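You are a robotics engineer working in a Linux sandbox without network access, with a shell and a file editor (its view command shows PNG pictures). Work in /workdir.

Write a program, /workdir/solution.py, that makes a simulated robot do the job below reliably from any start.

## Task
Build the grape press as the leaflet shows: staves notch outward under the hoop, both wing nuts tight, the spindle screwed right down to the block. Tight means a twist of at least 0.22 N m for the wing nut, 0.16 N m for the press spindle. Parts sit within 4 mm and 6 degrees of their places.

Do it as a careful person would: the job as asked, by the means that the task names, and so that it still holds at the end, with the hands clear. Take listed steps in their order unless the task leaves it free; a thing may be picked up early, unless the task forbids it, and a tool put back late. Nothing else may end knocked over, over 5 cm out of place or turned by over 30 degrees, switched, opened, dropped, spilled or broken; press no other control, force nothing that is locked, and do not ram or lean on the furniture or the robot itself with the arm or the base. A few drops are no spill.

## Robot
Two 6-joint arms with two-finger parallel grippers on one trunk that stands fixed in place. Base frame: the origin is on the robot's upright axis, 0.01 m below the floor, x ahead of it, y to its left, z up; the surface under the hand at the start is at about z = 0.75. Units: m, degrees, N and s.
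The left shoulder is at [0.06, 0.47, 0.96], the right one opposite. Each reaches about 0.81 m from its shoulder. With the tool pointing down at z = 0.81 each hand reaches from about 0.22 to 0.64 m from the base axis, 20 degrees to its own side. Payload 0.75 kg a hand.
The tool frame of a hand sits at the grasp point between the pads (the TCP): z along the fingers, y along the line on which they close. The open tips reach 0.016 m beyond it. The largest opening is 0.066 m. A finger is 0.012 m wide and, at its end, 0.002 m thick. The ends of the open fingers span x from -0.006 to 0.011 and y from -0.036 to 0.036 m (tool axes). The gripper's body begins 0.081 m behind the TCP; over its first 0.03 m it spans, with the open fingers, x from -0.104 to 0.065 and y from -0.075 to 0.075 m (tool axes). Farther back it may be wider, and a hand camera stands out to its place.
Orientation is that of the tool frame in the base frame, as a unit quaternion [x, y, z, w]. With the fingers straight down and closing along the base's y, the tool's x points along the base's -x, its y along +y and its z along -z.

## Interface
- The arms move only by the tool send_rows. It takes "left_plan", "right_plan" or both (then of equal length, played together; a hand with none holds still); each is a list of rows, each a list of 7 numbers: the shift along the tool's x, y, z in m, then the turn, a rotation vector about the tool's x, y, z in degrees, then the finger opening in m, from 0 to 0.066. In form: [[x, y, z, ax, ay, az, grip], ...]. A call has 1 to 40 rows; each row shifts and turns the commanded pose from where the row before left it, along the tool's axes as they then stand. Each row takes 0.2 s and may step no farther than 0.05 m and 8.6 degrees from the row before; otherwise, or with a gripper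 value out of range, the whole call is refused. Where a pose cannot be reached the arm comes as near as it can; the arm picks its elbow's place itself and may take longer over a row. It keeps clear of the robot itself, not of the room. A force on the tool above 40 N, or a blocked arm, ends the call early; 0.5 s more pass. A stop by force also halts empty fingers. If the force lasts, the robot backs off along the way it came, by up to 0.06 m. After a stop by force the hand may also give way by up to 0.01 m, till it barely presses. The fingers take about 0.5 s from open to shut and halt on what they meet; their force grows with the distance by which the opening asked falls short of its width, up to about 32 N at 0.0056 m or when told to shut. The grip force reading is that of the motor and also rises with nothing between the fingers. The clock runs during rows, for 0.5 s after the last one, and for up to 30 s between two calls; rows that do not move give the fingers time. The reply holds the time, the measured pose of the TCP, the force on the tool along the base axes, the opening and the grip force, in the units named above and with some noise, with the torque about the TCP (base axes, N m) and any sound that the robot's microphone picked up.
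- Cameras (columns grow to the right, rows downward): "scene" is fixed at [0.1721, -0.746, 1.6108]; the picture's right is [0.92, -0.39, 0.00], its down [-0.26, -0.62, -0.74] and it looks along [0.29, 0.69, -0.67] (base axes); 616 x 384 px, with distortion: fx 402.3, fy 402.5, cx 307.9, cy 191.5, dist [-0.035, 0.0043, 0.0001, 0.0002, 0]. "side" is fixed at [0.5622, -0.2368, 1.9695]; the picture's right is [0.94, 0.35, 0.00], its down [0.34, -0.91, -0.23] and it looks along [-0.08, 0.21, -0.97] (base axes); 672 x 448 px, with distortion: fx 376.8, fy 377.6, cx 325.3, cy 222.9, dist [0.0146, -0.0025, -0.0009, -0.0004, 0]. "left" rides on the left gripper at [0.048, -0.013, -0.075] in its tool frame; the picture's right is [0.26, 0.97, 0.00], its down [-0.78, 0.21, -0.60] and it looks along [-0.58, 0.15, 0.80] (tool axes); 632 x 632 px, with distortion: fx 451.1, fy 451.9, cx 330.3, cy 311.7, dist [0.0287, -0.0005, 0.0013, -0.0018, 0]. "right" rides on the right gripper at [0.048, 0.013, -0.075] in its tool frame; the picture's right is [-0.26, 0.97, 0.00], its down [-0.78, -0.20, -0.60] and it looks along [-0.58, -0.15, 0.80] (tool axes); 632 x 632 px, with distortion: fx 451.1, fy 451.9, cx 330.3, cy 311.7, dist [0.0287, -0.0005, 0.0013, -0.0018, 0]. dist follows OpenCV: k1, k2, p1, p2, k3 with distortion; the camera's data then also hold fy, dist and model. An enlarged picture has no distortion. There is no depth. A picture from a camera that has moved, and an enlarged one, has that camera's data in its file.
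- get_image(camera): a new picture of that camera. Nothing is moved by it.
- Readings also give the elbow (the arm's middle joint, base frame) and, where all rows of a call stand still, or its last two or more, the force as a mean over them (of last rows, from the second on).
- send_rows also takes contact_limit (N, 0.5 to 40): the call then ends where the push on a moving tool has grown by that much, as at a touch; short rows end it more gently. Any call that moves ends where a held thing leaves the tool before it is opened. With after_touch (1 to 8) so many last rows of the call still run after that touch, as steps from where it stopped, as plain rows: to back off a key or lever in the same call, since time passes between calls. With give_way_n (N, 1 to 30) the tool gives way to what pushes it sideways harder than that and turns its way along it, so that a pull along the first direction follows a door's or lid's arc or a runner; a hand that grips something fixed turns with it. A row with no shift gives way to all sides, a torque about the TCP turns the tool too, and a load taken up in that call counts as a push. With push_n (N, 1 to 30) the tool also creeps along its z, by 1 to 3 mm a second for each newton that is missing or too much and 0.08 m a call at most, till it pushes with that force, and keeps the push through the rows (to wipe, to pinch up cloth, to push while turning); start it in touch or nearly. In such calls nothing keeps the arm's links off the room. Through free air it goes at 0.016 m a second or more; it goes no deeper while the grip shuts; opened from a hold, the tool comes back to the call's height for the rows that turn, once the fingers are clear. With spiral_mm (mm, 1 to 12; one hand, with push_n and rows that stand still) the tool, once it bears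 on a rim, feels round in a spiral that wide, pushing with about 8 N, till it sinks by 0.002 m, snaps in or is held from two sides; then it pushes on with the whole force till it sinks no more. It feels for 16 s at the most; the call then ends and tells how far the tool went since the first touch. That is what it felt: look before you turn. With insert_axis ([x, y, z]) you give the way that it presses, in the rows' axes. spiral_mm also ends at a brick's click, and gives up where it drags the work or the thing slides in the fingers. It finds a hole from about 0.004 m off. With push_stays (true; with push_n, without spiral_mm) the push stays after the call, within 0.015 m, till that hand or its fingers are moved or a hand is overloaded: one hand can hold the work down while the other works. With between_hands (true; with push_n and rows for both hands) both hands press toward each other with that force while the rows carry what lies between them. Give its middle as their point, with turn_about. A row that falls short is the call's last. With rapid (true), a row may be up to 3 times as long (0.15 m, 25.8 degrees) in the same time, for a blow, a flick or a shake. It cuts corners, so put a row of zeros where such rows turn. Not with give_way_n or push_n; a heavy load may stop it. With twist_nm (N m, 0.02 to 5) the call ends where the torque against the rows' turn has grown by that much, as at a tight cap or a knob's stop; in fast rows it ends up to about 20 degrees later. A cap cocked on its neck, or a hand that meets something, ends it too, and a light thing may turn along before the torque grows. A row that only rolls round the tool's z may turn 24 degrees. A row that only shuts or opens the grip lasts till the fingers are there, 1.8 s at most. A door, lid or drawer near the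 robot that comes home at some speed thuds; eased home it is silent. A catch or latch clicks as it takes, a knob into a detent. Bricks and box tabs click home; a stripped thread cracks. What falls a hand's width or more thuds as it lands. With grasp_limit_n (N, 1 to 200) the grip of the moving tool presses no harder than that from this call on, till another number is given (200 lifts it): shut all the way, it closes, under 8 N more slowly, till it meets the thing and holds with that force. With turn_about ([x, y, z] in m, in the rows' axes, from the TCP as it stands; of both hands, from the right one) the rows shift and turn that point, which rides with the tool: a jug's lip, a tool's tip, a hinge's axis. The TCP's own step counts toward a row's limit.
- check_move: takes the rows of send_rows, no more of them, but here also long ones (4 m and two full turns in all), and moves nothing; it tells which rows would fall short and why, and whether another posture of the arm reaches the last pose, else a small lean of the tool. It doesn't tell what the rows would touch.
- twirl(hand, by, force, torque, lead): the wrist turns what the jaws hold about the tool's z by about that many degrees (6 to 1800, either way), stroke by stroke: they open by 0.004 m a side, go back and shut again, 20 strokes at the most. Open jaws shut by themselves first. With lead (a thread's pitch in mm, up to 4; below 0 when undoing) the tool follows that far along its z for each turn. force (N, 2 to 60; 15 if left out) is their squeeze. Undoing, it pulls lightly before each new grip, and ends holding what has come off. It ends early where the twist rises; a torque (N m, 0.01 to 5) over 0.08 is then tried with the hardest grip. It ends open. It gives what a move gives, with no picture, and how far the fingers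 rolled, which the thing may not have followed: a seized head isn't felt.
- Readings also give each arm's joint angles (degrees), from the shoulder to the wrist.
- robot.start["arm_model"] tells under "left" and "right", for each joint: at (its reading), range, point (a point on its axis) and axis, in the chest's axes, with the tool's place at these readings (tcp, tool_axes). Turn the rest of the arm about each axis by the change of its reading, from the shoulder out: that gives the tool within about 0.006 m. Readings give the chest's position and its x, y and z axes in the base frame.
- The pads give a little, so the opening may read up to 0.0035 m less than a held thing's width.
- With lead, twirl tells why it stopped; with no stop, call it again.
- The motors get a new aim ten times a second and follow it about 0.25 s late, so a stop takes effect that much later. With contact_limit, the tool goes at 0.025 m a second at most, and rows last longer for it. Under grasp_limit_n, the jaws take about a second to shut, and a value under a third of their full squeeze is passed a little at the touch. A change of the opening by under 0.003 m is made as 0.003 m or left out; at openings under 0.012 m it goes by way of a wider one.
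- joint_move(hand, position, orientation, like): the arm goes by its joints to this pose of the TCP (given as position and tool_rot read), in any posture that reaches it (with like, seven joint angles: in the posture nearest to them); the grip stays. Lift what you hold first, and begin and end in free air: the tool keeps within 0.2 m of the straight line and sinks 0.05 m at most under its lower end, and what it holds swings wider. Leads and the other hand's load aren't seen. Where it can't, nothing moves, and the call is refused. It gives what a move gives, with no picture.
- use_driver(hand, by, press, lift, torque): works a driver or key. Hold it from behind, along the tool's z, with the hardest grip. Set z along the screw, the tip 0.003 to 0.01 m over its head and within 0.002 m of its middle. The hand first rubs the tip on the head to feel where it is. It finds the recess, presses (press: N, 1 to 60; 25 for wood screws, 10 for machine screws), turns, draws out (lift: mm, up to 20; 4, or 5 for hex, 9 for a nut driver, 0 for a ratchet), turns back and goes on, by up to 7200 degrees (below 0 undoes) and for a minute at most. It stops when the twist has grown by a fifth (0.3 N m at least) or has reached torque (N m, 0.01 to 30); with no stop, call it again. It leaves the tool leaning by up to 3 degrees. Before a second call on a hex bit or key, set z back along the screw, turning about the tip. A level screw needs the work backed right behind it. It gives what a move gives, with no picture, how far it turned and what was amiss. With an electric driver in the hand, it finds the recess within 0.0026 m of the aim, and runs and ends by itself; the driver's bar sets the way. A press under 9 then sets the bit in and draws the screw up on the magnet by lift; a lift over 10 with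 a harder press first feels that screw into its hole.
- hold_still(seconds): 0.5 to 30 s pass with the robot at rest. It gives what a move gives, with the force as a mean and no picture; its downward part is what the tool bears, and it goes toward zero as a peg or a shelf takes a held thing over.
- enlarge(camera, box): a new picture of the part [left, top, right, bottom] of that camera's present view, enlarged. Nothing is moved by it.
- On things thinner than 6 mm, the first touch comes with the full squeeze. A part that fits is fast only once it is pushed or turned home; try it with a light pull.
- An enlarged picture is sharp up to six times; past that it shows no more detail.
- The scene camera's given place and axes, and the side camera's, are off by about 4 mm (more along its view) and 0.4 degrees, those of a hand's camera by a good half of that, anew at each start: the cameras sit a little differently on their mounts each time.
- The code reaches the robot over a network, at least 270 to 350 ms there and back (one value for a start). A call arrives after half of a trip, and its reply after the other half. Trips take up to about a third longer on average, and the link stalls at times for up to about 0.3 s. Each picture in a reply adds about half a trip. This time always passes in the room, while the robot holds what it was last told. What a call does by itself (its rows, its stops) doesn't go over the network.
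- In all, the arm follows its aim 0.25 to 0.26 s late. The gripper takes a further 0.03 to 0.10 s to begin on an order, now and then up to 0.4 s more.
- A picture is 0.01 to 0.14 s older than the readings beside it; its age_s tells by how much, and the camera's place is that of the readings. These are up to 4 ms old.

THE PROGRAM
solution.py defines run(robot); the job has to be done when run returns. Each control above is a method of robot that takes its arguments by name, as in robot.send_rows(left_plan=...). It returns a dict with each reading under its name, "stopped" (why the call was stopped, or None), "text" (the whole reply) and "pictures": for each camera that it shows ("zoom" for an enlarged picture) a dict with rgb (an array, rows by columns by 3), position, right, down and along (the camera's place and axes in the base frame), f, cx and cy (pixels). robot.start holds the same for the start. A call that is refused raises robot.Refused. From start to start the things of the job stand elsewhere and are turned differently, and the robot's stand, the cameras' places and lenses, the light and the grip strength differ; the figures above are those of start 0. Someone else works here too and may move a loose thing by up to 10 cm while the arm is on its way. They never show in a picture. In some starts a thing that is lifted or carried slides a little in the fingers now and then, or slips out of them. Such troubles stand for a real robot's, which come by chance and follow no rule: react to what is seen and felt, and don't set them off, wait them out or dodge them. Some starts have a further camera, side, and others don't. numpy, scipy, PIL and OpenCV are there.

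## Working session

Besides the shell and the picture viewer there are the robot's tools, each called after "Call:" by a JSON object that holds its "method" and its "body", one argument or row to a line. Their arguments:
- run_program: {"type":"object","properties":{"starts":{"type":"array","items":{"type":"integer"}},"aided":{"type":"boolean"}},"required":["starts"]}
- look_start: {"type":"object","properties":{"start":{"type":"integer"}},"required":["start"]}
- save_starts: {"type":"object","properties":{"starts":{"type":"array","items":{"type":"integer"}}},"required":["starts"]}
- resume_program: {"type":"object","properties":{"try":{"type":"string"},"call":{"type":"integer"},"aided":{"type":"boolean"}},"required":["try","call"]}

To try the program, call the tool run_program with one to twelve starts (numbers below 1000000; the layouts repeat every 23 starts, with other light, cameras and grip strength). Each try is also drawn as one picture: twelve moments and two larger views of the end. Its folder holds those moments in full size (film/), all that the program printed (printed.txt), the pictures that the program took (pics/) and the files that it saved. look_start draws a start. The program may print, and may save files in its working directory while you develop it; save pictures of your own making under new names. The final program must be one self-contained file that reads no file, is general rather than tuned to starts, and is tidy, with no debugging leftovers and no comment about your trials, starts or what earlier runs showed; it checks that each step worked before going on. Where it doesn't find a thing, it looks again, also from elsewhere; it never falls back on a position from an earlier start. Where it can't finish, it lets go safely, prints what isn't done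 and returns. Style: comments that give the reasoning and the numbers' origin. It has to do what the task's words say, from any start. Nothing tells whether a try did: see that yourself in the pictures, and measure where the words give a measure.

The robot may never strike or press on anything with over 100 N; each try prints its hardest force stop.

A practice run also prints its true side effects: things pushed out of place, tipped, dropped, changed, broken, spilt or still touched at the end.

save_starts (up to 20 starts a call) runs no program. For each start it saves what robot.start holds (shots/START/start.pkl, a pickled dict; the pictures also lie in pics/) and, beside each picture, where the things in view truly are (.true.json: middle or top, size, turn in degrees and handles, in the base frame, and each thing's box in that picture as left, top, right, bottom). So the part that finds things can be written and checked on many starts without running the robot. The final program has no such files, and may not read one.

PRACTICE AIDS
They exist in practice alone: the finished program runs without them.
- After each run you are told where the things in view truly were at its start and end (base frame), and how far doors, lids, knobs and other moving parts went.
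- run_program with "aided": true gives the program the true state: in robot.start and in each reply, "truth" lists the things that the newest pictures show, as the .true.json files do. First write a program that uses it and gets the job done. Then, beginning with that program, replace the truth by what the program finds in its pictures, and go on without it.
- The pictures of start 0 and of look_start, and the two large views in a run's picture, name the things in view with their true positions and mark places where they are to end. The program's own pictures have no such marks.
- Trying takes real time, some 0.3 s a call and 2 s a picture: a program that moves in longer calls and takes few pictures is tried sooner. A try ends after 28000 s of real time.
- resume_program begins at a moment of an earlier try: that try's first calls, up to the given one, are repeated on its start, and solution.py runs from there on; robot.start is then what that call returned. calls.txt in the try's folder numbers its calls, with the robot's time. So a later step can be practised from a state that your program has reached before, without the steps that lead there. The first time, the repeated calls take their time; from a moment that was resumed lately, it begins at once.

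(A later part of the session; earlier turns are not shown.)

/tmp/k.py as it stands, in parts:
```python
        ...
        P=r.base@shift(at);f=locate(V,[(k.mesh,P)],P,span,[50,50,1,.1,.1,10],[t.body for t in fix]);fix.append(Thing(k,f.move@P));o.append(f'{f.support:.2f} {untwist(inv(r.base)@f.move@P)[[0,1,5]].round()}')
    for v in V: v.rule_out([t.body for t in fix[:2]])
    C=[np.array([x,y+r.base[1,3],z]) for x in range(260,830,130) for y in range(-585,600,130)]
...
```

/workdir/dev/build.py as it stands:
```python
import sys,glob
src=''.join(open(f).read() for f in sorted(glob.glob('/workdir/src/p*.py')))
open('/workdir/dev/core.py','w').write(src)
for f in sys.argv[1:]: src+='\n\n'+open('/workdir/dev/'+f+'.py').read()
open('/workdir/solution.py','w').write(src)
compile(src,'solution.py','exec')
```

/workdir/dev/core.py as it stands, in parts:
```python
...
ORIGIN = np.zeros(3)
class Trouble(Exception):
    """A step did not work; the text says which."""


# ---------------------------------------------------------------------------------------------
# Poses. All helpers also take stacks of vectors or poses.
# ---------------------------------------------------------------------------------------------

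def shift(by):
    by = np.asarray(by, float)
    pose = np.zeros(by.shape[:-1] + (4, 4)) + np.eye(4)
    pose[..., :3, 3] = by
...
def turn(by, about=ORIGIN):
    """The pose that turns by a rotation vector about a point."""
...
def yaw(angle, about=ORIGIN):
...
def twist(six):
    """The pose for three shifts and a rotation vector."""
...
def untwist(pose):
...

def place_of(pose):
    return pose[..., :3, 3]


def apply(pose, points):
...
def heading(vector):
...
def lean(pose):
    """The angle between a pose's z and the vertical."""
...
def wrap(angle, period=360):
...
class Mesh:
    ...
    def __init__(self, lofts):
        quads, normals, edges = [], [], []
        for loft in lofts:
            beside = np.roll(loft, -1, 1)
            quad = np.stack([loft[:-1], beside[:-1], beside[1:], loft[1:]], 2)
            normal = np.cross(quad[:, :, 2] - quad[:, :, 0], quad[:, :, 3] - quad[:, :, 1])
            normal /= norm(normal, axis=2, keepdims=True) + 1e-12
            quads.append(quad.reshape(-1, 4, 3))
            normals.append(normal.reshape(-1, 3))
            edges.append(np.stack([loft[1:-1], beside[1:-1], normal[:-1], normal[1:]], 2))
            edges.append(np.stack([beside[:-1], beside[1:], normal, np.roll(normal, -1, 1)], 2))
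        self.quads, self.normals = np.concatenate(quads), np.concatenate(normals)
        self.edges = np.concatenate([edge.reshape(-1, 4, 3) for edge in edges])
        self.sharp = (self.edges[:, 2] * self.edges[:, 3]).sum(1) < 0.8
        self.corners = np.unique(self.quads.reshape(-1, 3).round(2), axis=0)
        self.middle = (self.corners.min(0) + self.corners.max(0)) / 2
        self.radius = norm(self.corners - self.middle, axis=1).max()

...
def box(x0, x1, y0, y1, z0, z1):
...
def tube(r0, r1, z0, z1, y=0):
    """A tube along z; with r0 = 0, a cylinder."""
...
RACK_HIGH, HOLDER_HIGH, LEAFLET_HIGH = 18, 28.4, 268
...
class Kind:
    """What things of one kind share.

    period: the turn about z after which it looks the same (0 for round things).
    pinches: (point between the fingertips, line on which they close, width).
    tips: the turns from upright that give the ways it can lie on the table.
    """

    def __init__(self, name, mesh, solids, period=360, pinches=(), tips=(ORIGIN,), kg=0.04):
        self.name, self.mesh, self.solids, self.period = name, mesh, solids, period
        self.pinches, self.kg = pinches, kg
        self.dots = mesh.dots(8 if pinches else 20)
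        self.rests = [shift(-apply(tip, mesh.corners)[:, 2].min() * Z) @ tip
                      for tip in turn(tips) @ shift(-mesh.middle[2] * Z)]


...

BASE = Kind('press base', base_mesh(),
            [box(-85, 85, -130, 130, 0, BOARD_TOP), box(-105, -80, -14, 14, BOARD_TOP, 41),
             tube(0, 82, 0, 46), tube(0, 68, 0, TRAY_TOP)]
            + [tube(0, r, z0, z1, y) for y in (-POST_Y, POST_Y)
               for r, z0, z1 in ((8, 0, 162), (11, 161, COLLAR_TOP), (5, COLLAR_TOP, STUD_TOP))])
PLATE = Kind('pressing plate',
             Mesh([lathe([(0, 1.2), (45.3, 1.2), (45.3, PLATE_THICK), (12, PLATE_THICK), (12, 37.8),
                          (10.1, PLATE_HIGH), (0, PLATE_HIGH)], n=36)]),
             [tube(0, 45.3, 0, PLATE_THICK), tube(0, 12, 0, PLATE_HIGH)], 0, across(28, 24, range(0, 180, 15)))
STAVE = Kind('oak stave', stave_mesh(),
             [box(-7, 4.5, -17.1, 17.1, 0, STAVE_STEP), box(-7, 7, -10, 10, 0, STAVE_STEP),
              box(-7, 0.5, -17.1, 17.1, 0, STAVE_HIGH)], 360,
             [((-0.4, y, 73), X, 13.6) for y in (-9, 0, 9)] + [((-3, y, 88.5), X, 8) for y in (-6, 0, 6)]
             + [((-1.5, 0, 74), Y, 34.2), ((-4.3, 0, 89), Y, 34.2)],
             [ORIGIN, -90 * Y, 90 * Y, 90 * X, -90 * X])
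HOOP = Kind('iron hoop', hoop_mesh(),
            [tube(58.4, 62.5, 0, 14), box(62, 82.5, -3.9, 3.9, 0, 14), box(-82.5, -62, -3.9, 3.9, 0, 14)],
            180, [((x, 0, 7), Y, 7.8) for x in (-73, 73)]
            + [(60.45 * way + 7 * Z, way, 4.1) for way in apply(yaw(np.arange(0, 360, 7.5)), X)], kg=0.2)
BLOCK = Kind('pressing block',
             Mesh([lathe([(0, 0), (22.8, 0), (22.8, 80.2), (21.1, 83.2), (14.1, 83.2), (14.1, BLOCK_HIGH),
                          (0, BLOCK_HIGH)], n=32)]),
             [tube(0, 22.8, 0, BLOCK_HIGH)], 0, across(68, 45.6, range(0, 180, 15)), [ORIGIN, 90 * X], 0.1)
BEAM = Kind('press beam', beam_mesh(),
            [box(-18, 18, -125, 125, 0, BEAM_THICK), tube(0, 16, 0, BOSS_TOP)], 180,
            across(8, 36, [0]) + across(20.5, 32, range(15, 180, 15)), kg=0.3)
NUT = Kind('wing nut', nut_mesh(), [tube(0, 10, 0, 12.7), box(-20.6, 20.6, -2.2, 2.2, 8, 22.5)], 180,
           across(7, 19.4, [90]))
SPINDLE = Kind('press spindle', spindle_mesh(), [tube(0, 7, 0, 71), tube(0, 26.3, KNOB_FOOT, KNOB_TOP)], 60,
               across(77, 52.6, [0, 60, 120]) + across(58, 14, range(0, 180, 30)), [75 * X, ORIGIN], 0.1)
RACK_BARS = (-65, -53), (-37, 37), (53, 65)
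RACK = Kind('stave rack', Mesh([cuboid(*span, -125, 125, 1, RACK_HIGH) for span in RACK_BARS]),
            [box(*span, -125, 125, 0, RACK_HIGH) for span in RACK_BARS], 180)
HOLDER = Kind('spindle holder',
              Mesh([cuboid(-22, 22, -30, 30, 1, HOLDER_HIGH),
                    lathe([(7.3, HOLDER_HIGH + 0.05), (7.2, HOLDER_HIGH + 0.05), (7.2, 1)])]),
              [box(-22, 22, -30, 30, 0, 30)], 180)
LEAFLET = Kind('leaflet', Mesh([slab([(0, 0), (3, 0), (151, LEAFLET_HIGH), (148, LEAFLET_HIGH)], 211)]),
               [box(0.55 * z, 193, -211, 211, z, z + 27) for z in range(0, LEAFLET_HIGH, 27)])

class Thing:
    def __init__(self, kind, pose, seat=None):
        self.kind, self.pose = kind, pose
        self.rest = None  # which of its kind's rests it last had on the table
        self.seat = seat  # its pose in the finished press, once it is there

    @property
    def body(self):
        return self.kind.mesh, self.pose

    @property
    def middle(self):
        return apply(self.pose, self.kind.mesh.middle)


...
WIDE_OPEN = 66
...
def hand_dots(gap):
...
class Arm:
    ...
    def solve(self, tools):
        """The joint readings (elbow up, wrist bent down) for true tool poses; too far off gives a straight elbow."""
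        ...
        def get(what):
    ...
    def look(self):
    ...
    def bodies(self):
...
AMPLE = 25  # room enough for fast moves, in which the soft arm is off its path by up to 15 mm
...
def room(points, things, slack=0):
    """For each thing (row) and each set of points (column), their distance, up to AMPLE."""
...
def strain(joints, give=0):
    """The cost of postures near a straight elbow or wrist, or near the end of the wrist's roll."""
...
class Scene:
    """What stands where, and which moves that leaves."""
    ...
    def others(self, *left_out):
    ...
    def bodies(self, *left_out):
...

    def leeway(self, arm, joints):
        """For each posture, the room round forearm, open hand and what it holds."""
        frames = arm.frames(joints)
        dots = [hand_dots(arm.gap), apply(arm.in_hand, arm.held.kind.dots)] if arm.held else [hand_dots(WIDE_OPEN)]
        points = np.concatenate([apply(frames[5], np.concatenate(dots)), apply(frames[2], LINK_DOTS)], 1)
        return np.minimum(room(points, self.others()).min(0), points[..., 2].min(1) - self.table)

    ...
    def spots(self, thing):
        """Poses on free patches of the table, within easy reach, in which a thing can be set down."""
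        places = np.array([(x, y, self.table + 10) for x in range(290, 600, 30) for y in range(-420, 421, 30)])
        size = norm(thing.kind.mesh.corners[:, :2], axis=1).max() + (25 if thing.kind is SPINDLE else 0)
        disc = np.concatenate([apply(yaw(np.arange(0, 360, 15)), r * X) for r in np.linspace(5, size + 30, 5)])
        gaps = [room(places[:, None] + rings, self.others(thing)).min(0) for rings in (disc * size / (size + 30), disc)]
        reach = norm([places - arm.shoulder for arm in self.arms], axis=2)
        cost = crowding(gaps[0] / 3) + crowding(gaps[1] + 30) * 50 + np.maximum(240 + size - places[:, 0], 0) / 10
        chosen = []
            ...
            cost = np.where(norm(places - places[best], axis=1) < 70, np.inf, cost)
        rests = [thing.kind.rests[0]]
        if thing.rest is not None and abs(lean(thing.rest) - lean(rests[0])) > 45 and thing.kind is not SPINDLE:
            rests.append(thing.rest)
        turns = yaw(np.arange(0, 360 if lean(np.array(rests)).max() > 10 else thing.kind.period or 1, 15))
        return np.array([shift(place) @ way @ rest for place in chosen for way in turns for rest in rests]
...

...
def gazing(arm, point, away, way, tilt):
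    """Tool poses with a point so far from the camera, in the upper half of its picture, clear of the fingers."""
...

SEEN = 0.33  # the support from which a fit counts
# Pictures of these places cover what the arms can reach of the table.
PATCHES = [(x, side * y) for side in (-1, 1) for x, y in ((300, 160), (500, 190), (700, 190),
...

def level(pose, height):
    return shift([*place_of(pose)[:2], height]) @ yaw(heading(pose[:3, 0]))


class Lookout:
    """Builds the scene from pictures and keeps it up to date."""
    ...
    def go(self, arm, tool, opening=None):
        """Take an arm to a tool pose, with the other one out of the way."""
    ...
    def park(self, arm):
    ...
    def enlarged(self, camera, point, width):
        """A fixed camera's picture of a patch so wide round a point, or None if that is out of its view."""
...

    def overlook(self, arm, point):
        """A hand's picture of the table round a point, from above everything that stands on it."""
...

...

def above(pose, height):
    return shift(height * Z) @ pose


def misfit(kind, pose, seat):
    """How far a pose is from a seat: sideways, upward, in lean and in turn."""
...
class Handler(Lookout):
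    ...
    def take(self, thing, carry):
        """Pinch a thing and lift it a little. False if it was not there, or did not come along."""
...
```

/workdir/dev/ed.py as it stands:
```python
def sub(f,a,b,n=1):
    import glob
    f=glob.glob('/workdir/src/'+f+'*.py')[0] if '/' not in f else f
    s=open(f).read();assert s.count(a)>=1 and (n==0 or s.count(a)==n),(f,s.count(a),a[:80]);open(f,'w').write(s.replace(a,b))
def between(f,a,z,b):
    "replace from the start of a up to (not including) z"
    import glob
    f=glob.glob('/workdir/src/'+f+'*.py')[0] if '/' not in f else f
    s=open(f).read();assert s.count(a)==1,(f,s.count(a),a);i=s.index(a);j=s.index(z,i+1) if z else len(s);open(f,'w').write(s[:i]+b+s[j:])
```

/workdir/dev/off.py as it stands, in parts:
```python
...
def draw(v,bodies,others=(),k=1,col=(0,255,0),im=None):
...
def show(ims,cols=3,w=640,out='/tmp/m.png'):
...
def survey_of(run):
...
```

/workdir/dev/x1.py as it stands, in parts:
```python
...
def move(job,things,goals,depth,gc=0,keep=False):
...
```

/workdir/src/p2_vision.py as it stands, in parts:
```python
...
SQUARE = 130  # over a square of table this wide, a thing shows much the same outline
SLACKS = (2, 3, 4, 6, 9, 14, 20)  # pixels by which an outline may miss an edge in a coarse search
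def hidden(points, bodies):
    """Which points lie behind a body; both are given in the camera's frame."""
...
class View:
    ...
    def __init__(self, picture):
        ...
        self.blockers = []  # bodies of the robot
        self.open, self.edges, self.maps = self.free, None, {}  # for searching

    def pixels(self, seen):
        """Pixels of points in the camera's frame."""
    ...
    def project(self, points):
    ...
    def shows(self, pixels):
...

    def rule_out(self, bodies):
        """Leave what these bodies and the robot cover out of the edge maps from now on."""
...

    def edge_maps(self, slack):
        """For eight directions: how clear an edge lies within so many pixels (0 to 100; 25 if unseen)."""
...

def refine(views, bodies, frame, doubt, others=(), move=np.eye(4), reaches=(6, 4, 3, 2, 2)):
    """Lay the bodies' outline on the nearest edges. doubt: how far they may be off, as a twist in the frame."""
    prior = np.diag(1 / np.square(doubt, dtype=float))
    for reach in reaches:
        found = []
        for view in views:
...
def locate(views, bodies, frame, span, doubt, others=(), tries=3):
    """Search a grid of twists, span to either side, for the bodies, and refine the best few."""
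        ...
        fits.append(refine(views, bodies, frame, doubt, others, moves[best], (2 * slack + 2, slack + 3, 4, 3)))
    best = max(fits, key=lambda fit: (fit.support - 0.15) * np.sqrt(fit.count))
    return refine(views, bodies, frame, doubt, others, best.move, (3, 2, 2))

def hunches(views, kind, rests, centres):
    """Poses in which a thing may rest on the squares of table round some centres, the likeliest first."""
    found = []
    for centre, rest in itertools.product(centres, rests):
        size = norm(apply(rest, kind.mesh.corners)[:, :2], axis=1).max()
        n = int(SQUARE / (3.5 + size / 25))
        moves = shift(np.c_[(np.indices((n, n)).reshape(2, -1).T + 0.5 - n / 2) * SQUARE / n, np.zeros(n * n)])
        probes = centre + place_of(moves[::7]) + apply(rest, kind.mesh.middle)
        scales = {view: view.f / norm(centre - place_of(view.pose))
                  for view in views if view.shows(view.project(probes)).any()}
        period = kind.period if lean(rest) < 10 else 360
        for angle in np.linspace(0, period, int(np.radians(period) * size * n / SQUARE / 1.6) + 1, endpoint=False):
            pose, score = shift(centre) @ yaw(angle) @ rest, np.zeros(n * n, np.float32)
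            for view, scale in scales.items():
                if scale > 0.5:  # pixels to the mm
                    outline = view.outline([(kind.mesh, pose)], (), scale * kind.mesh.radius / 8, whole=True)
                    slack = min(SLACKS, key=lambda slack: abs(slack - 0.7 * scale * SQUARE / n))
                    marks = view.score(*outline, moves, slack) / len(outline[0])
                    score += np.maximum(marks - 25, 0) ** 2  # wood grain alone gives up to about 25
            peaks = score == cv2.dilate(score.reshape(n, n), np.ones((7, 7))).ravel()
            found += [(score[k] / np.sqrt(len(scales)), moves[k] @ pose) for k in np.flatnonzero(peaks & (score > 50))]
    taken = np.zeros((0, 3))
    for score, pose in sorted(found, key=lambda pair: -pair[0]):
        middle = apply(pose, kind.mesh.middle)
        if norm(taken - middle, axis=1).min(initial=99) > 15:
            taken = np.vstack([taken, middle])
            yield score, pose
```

View /tmp/m.png

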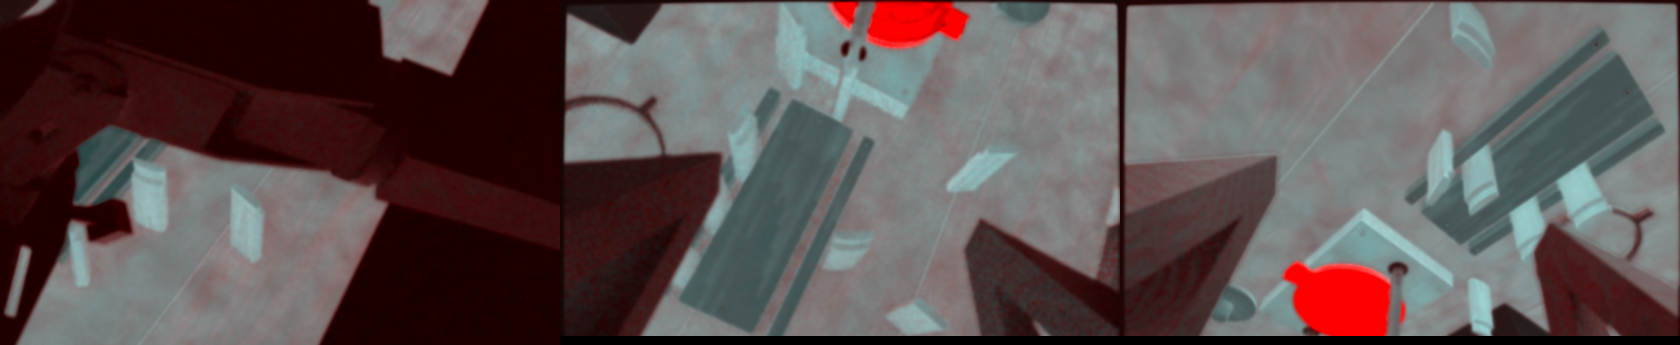

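```bash
cd /workdir/dev; cat > /tmp/e.py <<'E'
from ed import *
between('p2','    def rule_out','    def edge_maps','''    def rule_out(self, bodies, table):
        """Keep what these bodies and the robot cover out of searches, and get the colour of some table points."""
        self.open, self.maps = self.free.copy(), {}
        for mesh, pose in [*bodies, *self.blockers]:
            for quad in apply(inv(self.pose) @ pose, mesh.quads):
                if quad[:, 2].min() > 20:
                    cv2.fillConvexPoly(self.open, np.int32(self.pixels(quad)), 0)
        self.open = cv2.erode(self.open, np.ones((9, 9)))
        colours = np.log(cv2.GaussianBlur(np.float32(self.rgb), (0, 0), 1.5) + 10).reshape(-1, 3)
        bare = self.spots(table, np.eye(4)[None])[0]
        bare = bare[self.open.take(bare) > 0]
        self.colours = colours - np.median(colours[bare] if len(bare) else colours, 0)

    def tinted(self, tint, points, moves):
        """For each move of some points, the share that is in the open, and the share that has a tint."""
        if tint not in self.maps:
            self.maps[tint] = np.uint8(100 * np.clip(2 * self.colours @ tint - 0.5, 0, 1)) * self.open.ravel()
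        spots = self.spots(points, moves)
        return self.open.take(spots).mean(1), self.maps[tint].take(spots).mean(1) / 100

''')
sub('p2','self.open, self.edges, self.maps = self.free, None, {}','self.open, self.edges, self.colours, self.maps = self.free, None, None, {}')
between('p2','def hunches',None,'''def hunches(views, kind, rests, centres):
    """Poses in which a thing may rest on the squares of table round some centres, the likeliest first."""
    found, dots = [], kind.dots[::len(kind.dots) // 30]
    for centre, rest in itertools.product(centres, rests):
        size = norm(apply(rest, kind.mesh.corners)[:, :2], axis=1).max()
        n = int(SQUARE / (3.5 + size / 25))
        moves = shift(np.c_[(np.indices((n, n)).reshape(2, -1).T + 0.5 - n / 2) * SQUARE / n, np.zeros(n * n)])
        probes = centre + place_of(moves[::7]) + apply(rest, kind.mesh.middle)
        scales = {view: view.f / norm(centre - place_of(view.pose)) for view in views}  # pixels to the mm
        seeing = [view for view in views if scales[view] > 0.5 and view.shows(view.project(probes)).any()]
        period = kind.period if lean(rest) < 10 else 360
        for angle in np.linspace(0, period, int(np.radians(period) * size * n / SQUARE / 1.6) + 1, endpoint=False):
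            pose = shift(centre) @ yaw(angle) @ rest
            sights, tinted = sum((view.tinted(kind.tint, apply(pose, dots), moves) for view in seeing),
                                 np.zeros((2, n * n)))
            likeness = tinted / (sights + 0.5)
            likely = np.flatnonzero(likeness > 0.25)
            if len(likely):
                score = np.zeros(n * n)
                for view in seeing:
                    outline = view.outline([(kind.mesh, pose)], (), scales[view] * kind.mesh.radius / 8, whole=True)
                    slack = min(SLACKS, key=lambda slack: abs(slack - 0.7 * scales[view] * SQUARE / n))
                    # Wood grain alone gives a mean of up to about 25.
                    score[likely] += np.maximum(view.score(*outline, moves[likely], slack) / len(outline[0]) - 25, 0)
                score *= likeness ** 2 / np.sqrt(sights + 1)
                peaks = (score == cv2.dilate(score.reshape(n, n), np.ones((7, 7))).ravel()) & (score > 0.5)
                found += [(score[k], moves[k] @ pose) for k in np.flatnonzero(peaks)]
    taken = np.zeros((0, 3))
    for score, pose in sorted(found, key=lambda pair: -pair[0]):
        middle = apply(pose, kind.mesh.middle)
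        if norm(taken - middle, axis=1).min(initial=99) > 15:
            taken = np.vstack([taken, middle])
            yield score, pose
''')
sub('p1','''    pinches: (point''','''    tint: weights for the logarithms of red, green and blue that give about 1 more on it than on the table.
    pinches: (point''')
sub('p1','period=360, pinches=(),','period=360, tint=None, pinches=(),');sub('p1','self.pinches, self.kg = pinches, kg','self.tint, self.pinches, self.kg = tint, pinches, kg')
sub('p1',"BASE = Kind(","PALE, OCHRE, RED, GREY = (-2, 2, 2), (0, 7, -7), (3, -3, 0), (-3, -0.5, 3)\nBASE = Kind(")
sub('p1',"PLATE_HIGH)], 0, across","PLATE_HIGH)], 0, PALE,\n             across");sub('p1',"STAVE_HIGH)], 360,","STAVE_HIGH)], 360, OCHRE,");sub('p1',"180, [((x, 0, 7)","180, GREY, [((x, 0, 7)")
sub('p1',"BLOCK_HIGH)], 0, across","BLOCK_HIGH)], 0, OCHRE,\n             across");sub('p1',"BOSS_TOP)], 180,","BOSS_TOP)], 180, RED,");sub('p1',"22.5)], 180,","22.5)], 180, OCHRE,");sub('p1',"KNOB_TOP)], 60,\n               across","KNOB_TOP)], 60,\n               GREY, across")
E
./py /tmp/e.py; ./py build.py; sed -i 's/v.rule_out(\[t.body for t in fix\[:2\]\])/v.rule_out([t.body for t in fix[:2]],np.array([(x,y,z) for x in range(280,800,15) for y in range(-560,460,15)],float))/; s/;o.append(f.{f.support.*$//' /tmp/k.py; ./py /tmp/k.py 2 3 5 & ./py /tmp/k.py 11 18 20; wait
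```

```text
2  hoop [0] 32.7 4s |  beam [0] 3.8 1s | plate [0] 7.8 0s | block [0] 8.6 0s | indle [0] 2.5 4s | g nut [0, 1] 5.7 1s | stave [1, 7, 4, 3, 6, -1, 0, -1] 0.0 2s
11  hoop [0] 2.7 4s |  beam [0] 2.6 2s | plate [0] 10.1 0s | block [0] 20.9 0s | indle [-1] 0.1 5s | g nut [0, 1] 3.8 1s | stave [4, 1, 2, 0, -1, 7, 10, 3] 0.1 3s
3  hoop [0] 9.0 4s |  beam [0] 1.3 2s | plate [0] 73.4 0s | block [0] 5.0 0s | indle [2] 0.7 6s | g nut [0, 1] 3.7 1s | stave [7, 1, 0, 6, 4, 2, 3, 5] 1.1 2s
18  hoop [0] 6.6 4s |  beam [0] 1.9 1s | plate [0] 44.6 0s | block [0] 2.6 0s | indle [0] 1.1 5s | g nut [1, 0] 2.7 1s | stave [5, 0, 14, 3, 4, -1, 1, 2] 0.1 2s
20  hoop [0] 58.2 4s |  beam [12] 0.1 1s | plate [0] 9.9 0s | block [0] 12.6 0s | indle [-1] 0.1 5s | g nut [0, 1] 4.3 1s | stave [8, 0, 4, 1, 2, 3, -1, 5] 0.1 2s
5  hoop [0] 9.6 3s |  beam [0] 2.9 2s | plate [0] 32.1 0s | block [0] 4.9 0s | indle [4] 0.5 7s | g nut [0, 1] 4.7 1s | stave [3, 0, -1, 2, 1, 4, -1, -1] 0.0 2s
```

```bash
cd /workdir/dev; cat > /tmp/e.py <<'E'
from ed import *
sub('p1','''    tips: the turns from upright that give the ways it can lie on the table.
''','''    tips: the turns from upright that give the ways it can lie on the table.
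    twins: the turns after which it looks nearly the same.
''')
sub('p1','tips=(ORIGIN,), kg=0.04):','tips=(ORIGIN,), twins=(), kg=0.04):')
sub('p1','''        self.rests = [''','''        self.twins = turn([ORIGIN, *twins], mesh.middle)
        self.rests = [''')
sub('p1','[ORIGIN, -90 * Y, 90 * Y, 90 * X, -90 * X])','[ORIGIN, -90 * Y, 90 * Y, 90 * X, -90 * X], 180 * np.eye(3))')
sub('p1','[ORIGIN, 90 * X], 0.1)','[ORIGIN, 90 * X], [180 * X], 0.1)')
sub('p1',', [75 * X, ORIGIN], 0.1)',',\n               [75 * X], [15 * Z, 30 * Z, 45 * Z], 0.1)')
sub('p2','''

def refine(''','''

def merit(fit):
    """Chance alone gives a support of about 0.15."""
    return (fit.support - 0.15) * np.sqrt(fit.count)


def refine(''')
sub('p2','key=lambda fit: (fit.support - 0.15) * np.sqrt(fit.count))','key=merit)')
open('../src/p2_vision.py','a').write('''

def recognise(views, kind, pose, span, others, loose=1):
    """Fit a thing that rests near a pose, trying each way round that looks alike. Gives its pose and the fit.

    loose: how much less sure than on the bare table its height and lean are.
    """
    frame = shift(apply(pose, kind.mesh.middle))
    doubt = [span / 2, span / 2, 0.7 * loose, 0.3 * loose, 0.3 * loose, span]
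    spin = min(np.degrees(span / kind.mesh.radius) + 4, 25)
    fits = [(twin, locate(views, [(kind.mesh, twin)], frame, [span, span, 0, 0, 0, spin], doubt, others))
            for twin in pose @ kind.twins if lean(twin) < 135]
    twin, fit = max(fits, key=lambda pair: merit(pair[1]))
    return fit.move @ twin, fit
''')
E
./py /tmp/e.py; ./py build.py; cat > /tmp/k.py <<'E'
from off import *
for s in sys.argv[1:]:
    V,r,T=survey_of('025_start'+s);V=V[-24:];z=r.base[2,3];o=[];fix=[Thing(BASE,r.base)]
    for k,at,span in((LEAFLET,[200,0,0],[70,70,0,0,0,10]),(RACK,[0,310,0],[25,25,0,0,0,4]),(HOLDER,[55,-345,0],[25,25,0,0,0,4])):
        P=r.base@shift(at);f=locate(V,[(k.mesh,P)],P,span,[50,50,1,.1,.1,10],[t.body for t in fix]);fix.append(Thing(k,f.move@P))
    C=[np.array([x,y+r.base[1,3],z]) for x in range(260,830,130) for y in range(-585,600,130)]
    for k in(HOOP,PLATE,BLOCK,BEAM,SPINDLE,NUT,STAVE):
        t=time.time()
        for v in V: v.rule_out([t.body for t in fix if t.kind is not RACK],np.array([(x,y,z) for x in range(280,800,15) for y in range(-560,460,15)],float))
        n=sum(th.kind is k for th in T);L=[]
        for sc,p in itertools.islice(hunches(V,k,k.rests[:1],[c for c in C if (c[1]>r.base[1,3])==(k in(HOOP,STAVE))]),n+3+n//2):
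            m=apply(p,k.mesh.middle);W=sorted((v for v in V if v.open.take(v.spots(m[None],np.eye(4)[None]))),key=lambda v:norm(m-place_of(v.pose))/v.f)[:6]
            p,f=recognise(W,k,p,7,[t.body for t in fix]);th=min((th for th in T if th.kind is k),key=lambda th:norm(th.middle-m))
            ok=norm((apply(p,k.mesh.middle)-th.middle)[:2])<8
            L.append(f"{'*' if ok else ''}{sc:.0f}/{100*f.support:.0f}"+(f"({wrap(heading(p[:3,0])-heading(th.pose[:3,0])):.0f})" if ok and k is STAVE else '' if ok or len(L)>=n else str(m[:2].astype(int))))
            if ok and k is not STAVE: fix.append(Thing(k,p))
        o.append(f"{k.name[-5:]} {' '.join(L)} {time.time()-t:.0f}s")
    print(s,' | '.join(o),flush=True)
E
./py /tmp/k.py 2 3 5 & ./py /tmp/k.py 11 18 20; wait
```

```text
2  hoop *79/70 14/20 13/19 11/23 5s | plate 70/82[ 544 -622] 1/0 1s | block *20/77 2/20 2/24 1/18 1s |  beam *40/80 18/45 7/25 6/21 2s | indle *28/52 17/21 11/20 11/21 6s | g nut *72/78 *70/75 2s | stave *37/71(-0) 35/59[626  69] *33/63(1) *25/68(1) 24/52[634 125] *23/67(-0) *15/60(0) 14/37[500 294] *13/62(-0) *8/65(0) 7/37 7/38 5/32 4/31 3/21 5s
11  hoop *87/65 *32/57 12/26 11/19 4s | plate *91/71 7/0 2/0 1s | block *22/68 1/21 1s |  beam *75/85 27/53 *20/24 19/36 3s | indle 31/0[ 668 -359] 22/27 21/23 20/22 5s | g nut *63/74 *61/67 2/25 1/21 1/10 1/18 2s | stave 58/59[539 117] 49/49[535 100] *43/65(1) *43/62(-0) *39/70(2) *37/60(0) 31/57[552 139] *30/57(-1) 28/0 23/47 21/0 19/54 *18/49(-4) 17/37 16/0 6s
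3  hoop *81/69 10/22 7/17 7/19 4s | plate *75/77 2/19 1/0 1/0 1s | block *21/73 9/0 4/19 1/0 1s |  beam *82/87 64/63 47/42 35/55 3s | indle 49/0[ 544 -473] 38/24 *30/0 25/24 7s | g nut *56/76 *49/82 2s | stave *33/64(-1) *21/54(-0) *13/46(-4) *12/55(-2) *10/56(-1) *9/56(-1) *8/59(-1) *7/50(-1) 7/31 6/36 6/27 5/37 *5/50(-2) 4/23 3/16 5s
18  hoop *79/72 18/27 16/18 12/23 5s | plate *69/70 5/23 3/20 2/10 1s | block *24/85 5/22 3/21 1s |  beam *60/78 32/58 20/41 19/41 2s | indle *19/60 17/17 12/17 12/15 6s | g nut *64/81 *54/80 1/25 2s | stave *37/62(-1) *25/62(-1) *25/58(-1) *22/50(-3) *21/36(131) *20/54(-2) *17/51(1) *16/67(-1) 14/34 13/37 13/36 11/35 9/27 9/46 *8/47(-170) 6s
20  hoop 84/77[745 296] 17/18 12/14 11/25 4s | plate 89/81[ 528 -213] 1s | block 22/78[ 780 -185] 3/0 2/19 1s |  beam 59/79[ 814 -355] 23/46 20/47 19/46 2s | indle 17/18[ 544 -213] 15/20 15/23 14/19 7s | g nut 83/80[ 426 -231] 67/84[ 660 -409] 16/27 15/20 9/32 7/26 2s | stave *54/74(2) *50/64(1) 43/64[691 440] *42/74(1) *37/78(1) 36/75[730 136] *34/83(1) 13/36[517 236] 13/29 10/25 9/28 *9/65(1) 8/40 8/32 *7/40(-48) 5s
5  hoop *55/71 14/29 13/23 12/24 4s | plate *92/75 5/0 3/9 3/12 1s | block *42/78 9/36 8/20 3/24 1s |  beam *94/64 32/32 28/29 19/26 3s | indle 43/21[ 641 -240] 34/30 26/21 26/23 9s | g nut *85/68 *84/65 1/12 2s | stave *51/83(0) *36/81(-0) *36/61(-0) *34/70(0) *32/62(0) *32/86(1) *22/70(-1) 16/33[535 316] *15/57(-7) 12/38 12/37 *10/59(-180) 10/32 10/33 9/34 5s
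```

```bash
cd /workdir/dev; cat > /tmp/e.py <<'E'
from ed import *
sub('p1','for span in RACK_BARS], 180)','for span in RACK_BARS], 180, PALE)');sub('p1','[box(-22, 22, -30, 30, 0, 30)], 180)','[box(-22, 22, -30, 30, 0, HOLDER_HIGH)], 180, PALE)')
sub('p1','''

class Thing:''','''
# In the order of searching: what is easy to see comes first and then misleads no more.
STOCK = {RACK: 1, HOOP: 1, PLATE: 1, BEAM: 1, HOLDER: 1, BLOCK: 1, NUT: 2, SPINDLE: 1, STAVE: 8}


class Thing:''')
between('p1','class Thing:','    @property','''class Thing:
    def __init__(self, kind, pose, seat=None):
        self.kind, self.pose = kind, pose
        self.seat = seat  # its pose in the finished press, once it is there

''')
sub('p1','''    """A step did not work; the text says which."""
''','''    """A step did not work; the text says which."""


class Lost(Trouble):
    """A thing is not where it was, or has slipped out of the fingers."""

    def __init__(self, thing):
        super().__init__(f'the {thing.kind.name} keeps getting lost')
        self.thing = thing
''')
sub('p2','kind.dots[::len(kind.dots) // 30]','kind.dots[::len(kind.dots) // 40 + 1]')
between('p2','    taken = np.zeros((0, 3))','def recognise','''    taken = np.zeros((0, 4))
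    for _, pose in sorted(found, key=lambda pair: -pair[0]):
        new = np.r_[apply(pose, kind.mesh.middle), heading(pose[:3, 0] + pose[:3, 2])]
        if not ((norm((taken - new)[:, :3], axis=1) < 15) & (abs(wrap(taken[:, 3] - new[3], 180)) < 35)).any():
            taken = np.vstack([taken, new])
            yield pose


''')
between('p4','        rests = [thing.kind.rests[0]]','        turns = yaw','''        rests = [thing.kind.rests[0]]  # as it is meant to stand, or as it lies
        if abs(lean(thing.pose) - lean(rests[0])) > 45:
            rests.append(max(thing.kind.rests, key=lambda rest: rest[2, :3] @ thing.pose[2, :3]))
''')
between('p5','# Pictures of these places','def level','''# Pictures of these places, with y counted from the press, cover what the arms can reach of the table.
PATCHES = [(x, side * y, 0) for side in (-1, 1) for x, y in ((300, 160), (500, 210), (700, 210),
                                                             (700, 450), (500, 450), (300, 450))]


''')
between('p5','    def overlook',None,'''    def overlook(self, arm, point, aside):
        """A hand's picture of the table round a point, from above all that stands on it and so far to the left."""
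        way = heading(point - arm.shoulder)
        away, ways, tilt = (a.ravel() for a in np.meshgrid(
            [400, 460, 520, 600], way + np.arange(-160, 161, 20), np.arange(-50, 51, 5)))
        tools = gazing(arm, point, away, ways, tilt)
        joints, wanted = arm.solve(tools), point + apply(yaw(way), [-200, aside, 400])
        cost = strain(joints) + (norm(place_of(tools @ arm.mount) - wanted, axis=1) / 80) ** 2
        cost += abs(joints - arm.joints).max(1) / 60
        low = apply(tools, hand_dots(WIDE_OPEN))[..., 2].min(1) < self.scene.table + LEAFLET_HIGH + AMPLE
        self.go(arm, tools[np.where(low, np.inf, cost).argmin()], WIDE_OPEN)
        return arm.look()

    def survey(self, points, aside):
        """Pictures of points on the table from the fixed cameras and from the nearer hand."""
        for arm in self.arms:
            self.park(arm)
        views = list(filter(None, [self.enlarged(camera, point, 380) for camera in self.fixed for point in points]))
        return views + [self.overlook(self.arms[int(point[1] < 0)], point, aside * (-1) ** k)
                        for k, point in enumerate(points)]

    def find_leaflet(self, views):
        guess = self.scene.base.pose @ shift(200 * X)  # it stands behind the press
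        fits = [locate(views, [(LEAFLET.mesh, pose)], pose, [40, 40, 0, 0, 0, 12], [50, 50, 1, 0.1, 0.1, 10],
                       [self.scene.base.body]) + (pose,)
                for pose in guess @ shift([(x, y, 0) for x in (-40, 40) for y in (-80, 0, 80)])]
        move, _, support, _, pose = max(fits, key=lambda fit: fit[2])
        if support > SEEN:
            self.scene.things.append(Thing(LEAFLET, move @ pose))

    def find(self, kind, rests, views, centres, loose=1):
        """Add the missing things of a kind to the scene, as far as the views show them."""
        scene, bare = self.scene, (centres[:, None] + apply(yaw(np.arange(0, 360, 20)), 50 * X)).reshape(-1, 3)
        while scene.missing(kind):
            for view in views:  # the rack stays in, since staves are seen against it
                view.rule_out([thing.body for thing in scene.things if thing.kind is not RACK], bare)
            poses = list(itertools.islice(hunches(views, kind, rests, centres), 5 + 2 * scene.missing(kind)))
            poses += [thing.pose for thing in scene.things if kind is SPINDLE and thing.kind is HOLDER]
            seen = [recognise(clearest(views, kind, pose), kind, pose, 7, scene.bodies(), loose) for pose in poses]
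            # Only the best of a round may be faint: the rest is clearer once that is accounted for.
            needed = 0.42
            for pose, fit in sorted(seen, key=lambda pair: -pair[1].support):
                if (scene.missing(kind) and fit.support > needed and fit.count > 60
                        and room(apply(pose, kind.dots)[None], scene.things).min() > -3.5):
                    scene.things.append(Thing(kind, pose))
                    needed = 0.58
            if needed < 0.58:
                break

    def vanished(self, views, *left_out):
        """The loose things that the views should show, but don't."""
        for thing in self.scene.others(*left_out):
            if thing.kind.pinches and thing.seat is None:
                fits = [refine([view], [thing.body], shift(thing.middle), [3, 3, 2, 1, 1, 3], self.scene.bodies(thing))
                        for view in clearest(views, thing.kind, thing.pose)]
                supports = [fit.support for fit in fits if fit.count > 40]
                if supports and max(supports) < 0.27:
                    yield thing

    def take_stock(self, lost=None):
        """Find all that the scene lacks: first round where a thing was lost, then all over the table."""
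        scene, views = self.scene, []
        table = np.add(PATCHES, [0, scene.base.pose[1, 3], scene.table])
        squares = np.array([(x, y, 0) for x in range(260, 830, SQUARE) for y in range(-585, 600, SQUARE)])
        searches = [(table, squares + [0, scene.base.pose[1, 3], scene.table], aside) for aside in (80, -160, 240)]
        if lost:
            scene.things.remove(lost)
            near = np.r_[lost.middle[:2], scene.table]
            squares = near + SQUARE * np.array([(x, y, 0) for x in (-1, 0, 1) for y in (-1, 0, 1)])
            searches.insert(0, (near + np.outer([-40, 0, 40], X), squares, 160))
        for points, centres, aside in searches:
            views += self.survey(points, aside)
            for thing in list(self.vanished(views)):
                scene.things.remove(thing)
            if scene.missing(LEAFLET):
                self.find_leaflet(views)
            for kind in STOCK:
                self.find(kind, kind.rests if lost else kind.rests[:1], views, centres)
            for kind in STOCK:  # a thing may have fallen over, and then may lean on another or lie on the rack
                self.find(kind, [above(rest, height) for rest in kind.rests for height in (4, RACK_HIGH - 4)],
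                          views, centres, 20)
            if not any(scene.missing(kind) for kind in (LEAFLET, *STOCK)):
                return
        raise Trouble('not found: ' + ', '.join(kind.name for kind in (LEAFLET, *STOCK) if scene.missing(kind)))
''')
sub('p4','''    def leeway(''','''    def missing(self, kind):
        return STOCK.get(kind, 1) - sum(thing.kind is kind for thing in self.things)

    def leeway(''')
sub('p6','''def above(pose, height):
    return shift(height * Z) @ pose


''','')
sub('p1','def place_of(','''def above(pose, height):
    return shift(height * Z) @ pose


def place_of(''')
sub('p2','def recognise(','''def clearest(views, kind, pose):
    """The few views that show most of a thing."""
    dots = apply(pose, kind.dots)
    worth = {view: view.open.take(view.spots(dots, np.eye(4)[None])).mean() * view.f
             / norm(dots[0] - place_of(view.pose)) for view in views}
    return [view for view in sorted(views, key=worth.get)[-6:] if worth[view] > 0.2]


def recognise(''')
E
./py /tmp/e.py; ./py build.py; cat > findtest.py <<'E'
from off import *
_r=core.recognise;SUP={}
def rec(*a):
    p,f=_r(*a);SUP[p.tobytes()]=f.support;return p,f
core.recognise=rec
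for s in sys.argv[2:]:
    V,r,T=survey_of(s if '_' in s else '025_start'+s);V=V[-int(sys.argv[1]):];t=time.time()
    job=Lookout.__new__(Lookout);job.arms=list(r.arms.values());job.scene=Scene(job.arms,Thing(BASE,r.base));Q=[V]
    def survey(*a):
        if not Q: raise Trouble('again')
        return Q.pop()
    job.survey=survey
    try: job.take_stock()
    except Trouble as e: print(e,[k.name for k in (LEAFLET,*STOCK) if job.scene.missing(k)])
    o=[]
    for th in job.scene.things[1:]:
        c=[x for x in T if x.kind is th.kind];sup=SUP.get(th.pose.tobytes(),0)
        if not c: o.append(f'{th.kind.name[-4:]}{100*sup:.0f}{untwist(inv(r.base)@th.pose)[[0,1,5]].astype(int)}');continue
        x=min(c,key=lambda x:norm(x.middle-th.middle));d=norm((x.middle-th.middle)[:2]);a=wrap(heading(th.pose[:3,0])-heading(x.pose[:3,0]),th.kind.period or 1)*(th.kind is not SPINDLE)
        o.append(f"{th.kind.name.split()[-1][:2]}{100*sup:.0f}"+(f'!({d:.0f},{a:.0f})' if d>22 or abs(a)>9 else ''))
    print(s,f'{time.time()-t:.0f}s',*o,flush=True)
E
./py findtest.py 24 2 3 5 & ./py findtest.py 24 11 18 20; wait; ./py findtest.py 12 2 3 5 & ./py findtest.py 12 11 18 20; wait
```

```text
2 51s flet0[226  -4   0] rack69[  0 309 179] ho71 pl82 be75 lder74[  54 -345 -179] bl77 nu78 nu75 sp47 st73 st73 st68 st68 st65 st63 st62 st62
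11 67s flet0[220  -5   0] rack70[  0 310   0] ho60 pl71 be84 lder86[  55 -345    0] bl72 nu69 nu67 sp55 st74 st71 st65 st65 st62 st62 st61!(12,95) st53!(8,-28)
18 75s flet0[ 183 -107    2] rack57[  0 310   0] ho72 pl70 be78 lder92[  55 -345    0] bl86 nu81 nu80 sp60 st67 st64 st62 st62 st58 st54 st51 st47
again ['oak stave']
3 130s flet0[226  -5   0] rack61[   0  309 -179] ho67 pl73 be86 lder89[  55 -346 -179] bl71 nu82 nu76 sp47 st61 st60 st55 st53 st55 st51 st49
again ['press spindle']
20 92s flet0[195 -65   2] rack67[  0 310   0] ho77 pl80 be80 bl79 nu82 nu80 st81 st78 st75 st74 st73 st65 st64 st61 lder45[ 28 401  -1]
again ['press spindle']
5 91s flet0[219   0   0] rack62[  0 309   0] ho61 pl75 be64 lder79[  55 -344    0] bl80 nu68 nu65 st91 st83 st81 st75 st71 st70 st62 st61
2 30s flet0[218   0   0] rack69[   0  309 -179] ho69 pl81 be66 lder82[  54 -345  179] bl74 nu75 nu74 sp46 st74 st73 st68 st67 st65 st65 st65 st62
again ['press spindle']
11 73s flet0[216  -6   0] rack57[  0 310   0] ho58 pl62 be73 lder89[  55 -344    0] bl60 nu62 nu53 st59 st56 st55 st54 st50 st49 st49 st48
again ['press spindle', 'oak stave']
3 79s flet0[226   1   0] rack61[   0  309 -179] ho67 pl67 be84 lder82[  54 -345 -179] bl70 nu80 nu71 st60 st60 st59 st53 st55 st51 st49
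again ['press spindle']
18 67s flet0[ 172 -106    0] rack55[ -1 310   0] ho67 pl71 be80 lder86[  55 -345    0] bl75 nu74 nu67 st67 st62 st57 st53 st51 st50 st49 st48
again ['press spindle']
5 47s flet0[219   0   0] rack60[  0 309   0] ho71 pl69 be83 lder86[  54 -344    0] bl71 nu61 nu58 st79 st78 st70 st70 st66 st62 st62 st56
again ['press spindle']
20 47s flet0[194 -65   2] rack66[  0 309   0] ho73 pl82 be76 lder0[  55 -345    0] bl80 nu75 nu75 st75 st73 st70 st70 st69 st69 st65 st64
```

```bash
cd /workdir/dev; cat > /tmp/e.py <<'E'
from ed import *
sub('p1','.sum(1) < 0.8','.sum(1) < 0.72  # bent by more than 44 degrees')
between('p2','def clearest','def recognise','''def clearest(views, kind, pose, others):
    """The few views that show most of a thing."""
    worth = {}
    for view in views:
        to_camera = inv(view.pose)
        dots = apply(to_camera @ pose, kind.few_dots)
        shown = dots[view.shows(view.pixels(dots))]
        clear = ~hidden(shown, [(mesh, to_camera @ place) for mesh, place in [*others, *view.blockers]])
        worth[view] = (clear.sum() / len(dots)) ** 2 * view.f / norm(dots[0])
    return [view for view in sorted(views, key=worth.get)[-6:] if worth[view] > 0.2]


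''')
sub('p2','found, dots = [], kind.dots[::len(kind.dots) // 40 + 1]','found = []');sub('p2','apply(pose, dots), moves)','apply(pose, kind.few_dots), moves)')
sub('p1','''        self.twins =''','''        self.few_dots = self.dots[::len(self.dots) // 40 + 1]
        self.twins =''')
sub('p1','[75 * X], [15','[75 * X, ORIGIN], [15')
between('p5','    def find(','    def vanished','''    def find(self, kind, rests, views, centres, needed, loose=1):
        """Add the missing things of a kind to the scene, as far as the views give them the support needed."""
        scene, bare = self.scene, (centres[:, None] + apply(yaw(np.arange(0, 360, 20)), 50 * X)).reshape(-1, 3)
        while missing := scene.missing(kind):
            for view in views:  # the rack stays in, since staves are seen against it
                view.rule_out([thing.body for thing in scene.things if (kind, thing.kind) != (STAVE, RACK)], bare)
            seen = [recognise(clearest(views, kind, pose, scene.bodies()), kind, pose, 7, scene.bodies(), loose)
                    for pose in itertools.islice(hunches(views, kind, rests, centres), 5 + 2 * missing)]
            for pose, fit in sorted(seen, key=lambda pair: -pair[1].support):
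                # Only the best of a round may be faint: the rest is clearer once that is accounted for.
                clear = fit.count > 60 and fit.support > (needed if scene.missing(kind) == missing else PLAIN)
                gaps = room(apply(pose, np.vstack([kind.dots, kind.mesh.middle]))[:, None], scene.things).min(0)
                if scene.missing(kind) and clear and gaps.min() > -5 and gaps[-1] > 2:
                    scene.things.append(Thing(kind, pose))
            if scene.missing(kind) == missing:
                break

''')
sub('p5','SEEN = 0.33  # the support from which a fit counts','SEEN, FAINT, PLAIN = 0.33, 0.42, 0.58  # supports: of a thing where it is expected, and of one found anew')
sub('p5','clearest(views, thing.kind, thing.pose)]','clearest(views, thing.kind, thing.pose, self.scene.bodies(thing))]')
between('p5','''            for kind in STOCK:
''','            if not any(','''            for needed, kind in itertools.product((PLAIN, FAINT), STOCK):
                self.find(kind, kind.rests[:1 if kind is STAVE and not lost else None], views, centres, needed)
            for kind in STOCK:  # a thing may have fallen over, and then may lean on another or lie on the rack
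                if lost or aside != 80:
                    self.find(kind, [above(rest, height) for rest in kind.rests for height in (4, RACK_HIGH - 4)],
                              views, centres, FAINT, 20)
''')
E
./py /tmp/e.py; ./py build.py; ./py findtest.py 24 2 3 5 & ./py findtest.py 24 11 18 20; wait; ./py findtest.py 12 2 3 5 & ./py findtest.py 12 11 18 20; wait
```

```text
2 66s flet0[226  -4   0] rack69[  0 309 179] ho71 pl82 be77 lder74[  54 -345 -179] bl75 nu78 nu75 st73 st70 st70 st68 st65 st63 st62 st60 sp52
11 98s flet0[220  -5   0] rack62[  0 310   0] ho59 pl71 be84 lder83[  55 -345    0] bl72 nu72 nu67 st65 st63 st62 st62 st62 sp55 st58 st47!(5,20) st48
again ['oak stave']
3 115s flet0[226  -5   0] rack62[   0  309 -179] ho69 pl73 be86 lder89[  55 -346 -179] bl71 nu82 nu76 st61 st60 sp47 st55 st55 st55 st55 st47
18 90s flet0[ 183 -107    2] rack58[  0 310   0] ho73 pl70 be77 lder92[  55 -345    0] bl86 nu81 nu79 sp60 st67 st62 st62 st57 st57 st54 st51 st48
again ['press spindle']
20 71s flet0[195 -65   2] rack65[  0 309   0] ho77 pl80 be79 lder73[  55 -345    0] bl79 nu83 nu80 st81 st75 st75 st70 st70 st64 st64 st62
again ['press spindle']
5 83s flet0[219   0   0] rack61[  0 309   0] ho64 pl75 be66 lder79[  55 -344    0] bl79 nu69 nu66 st91 st83 st81 st75 st71 st70 st63 st61
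2 36s flet0[218   0   0] rack70[  0 309 179] ho69 pl81 be69 lder83[  54 -345 -179] bl74 nu75 nu74 st74 st73 st69 st67 st65 st65 st62 st62 sp46
11 69s flet0[216  -6   0] rack59[  0 310   0] ho62 pl62 be73 lder89[  55 -344    0] bl60 nu61 nu53 sp45 st57 st56 st56 st54 st50 st49 st48 st46!(6,176)
again ['oak stave']
3 48s flet0[226   1   0] rack62[   0  309 -179] ho69 pl67 be84 lder86[  55 -345  179] bl69 nu80 nu71 st60 st60 st59 sp51 st55 st55 st55 st47
5 41s flet0[219   0   0] rack63[  0 309   0] ho71 pl71 be83 lder86[  54 -344    0] bl71 nu60 nu60 st79 st74 st72 st70 st66 st62 sp51 st56 st67
18 67s flet0[ 172 -106    0] ho67 pl71 be79 lder86[  55 -345    0] bl75 nu77 nu67 st67 rack52[ -1 310   0] sp50 st62 st57 st53 st51 st50 st49 st48
again ['press spindle']
20 36s flet0[194 -65   2] rack66[  0 309   0] ho73 pl80 be73 lder69[  55 -345    0] bl78 nu75 nu74 st74 st70 st69 st69 st69 st65 st64 st62
```

```bash
cd /workdir/dev; cat > /tmp/e.py <<'E'
from ed import *
sub('p1','[box(-22, 22, -30, 30, 0, HOLDER_HIGH)], 180, PALE)','[tube(7.3, 22, 0, HOLDER_HIGH)] + [box(-22, 22, y, y + 22, 0, HOLDER_HIGH) for y in (-30, 8)],\n              180, PALE)')
E
./py /tmp/e.py; ./py build.py; cat > /tmp/k2.py <<'E'
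from off import *
V,r,T=survey_of('025_start3');ims=[];rack=Thing(RACK,r.base@shift(310*Y));base=Thing(BASE,r.base)
for th in T[:8]:
    O=[t.body for t in T+[rack,base] if t is not th];W=clearest(V[-24:],STAVE,th.pose,O);p,f=recognise(W,STAVE,th.pose,7,O)
    print(th.middle,round(f.support,2),room(apply(p,STAVE.dots)[None],[rack]).min().round(),[round(refine([v],[(STAVE.mesh,p)],p,[2,2,1,.3,.3,2],O).support,2) for v in W],[V.index(v)-len(V) for v in W]);th.pose=p
ims=[draw(V[i],[t.body for t in T+[rack]]) for i in(-5,-6)]
V,r,T=survey_of('025_start18');P=r.base@twist(np.array([183,-107,0,0,0,2.]));ims+=[draw(V[i],[(LEAFLET.mesh,P)],col=(255,0,0)) for i in(-8,)]
show(ims,3,560)
E
rm -f /tmp/m.png; ./py /tmp/k2.py | sed 's/np.float64//g'
```

```text
[429.   333.   789.41] 0.49 7.0 [np.float32(0.54), np.float32(0.65), np.float32(0.44), np.float32(0.49), np.float32(0.84)] [-2, -24, -4, -5, -6]
[299.   231.   789.41] 0.55 25.0 [np.float32(0.82), np.float32(0.44), np.float32(0.44), np.float32(0.51), np.float32(0.71)] [-12, -6, -17, -16, -24]
[400.   253.   789.41] 0.68 25.0 [np.float32(0.75), np.float32(0.79), np.float32(0.77), np.float32(0.81), np.float32(0.61), np.float32(0.56)] [-15, -13, -17, -16, -5, -6]
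[456.   116.   789.41] 0.59 1.0 [np.float32(0.79), np.float32(0.51), np.float32(0.58)] [-12, -6, -5]
[573.   385.   789.41] 0.55 25.0 [np.float32(0.5), np.float32(0.52), np.float32(0.71), np.float32(0.54), np.float32(0.58)] [-5, -3, -12, -2, -4]
[555.   239.   789.41] 0.48 0.0 [np.float32(0.66), np.float32(0.67), np.float32(0.56), np.float32(0.45), np.float32(0.59)] [-12, -11, -2, -5, -4]
[551.   174.   789.41] 0.54 1.0 [np.float32(0.61), np.float32(0.6), np.float32(0.65), np.float32(0.73), np.float32(0.61)] [-11, -12, -2, -4, -5]
[546.   109.   789.41] 0.55 1.0 [np.float32(0.45), np.float32(0.46), np.float32(0.64)] [-6, -12, -5]
```

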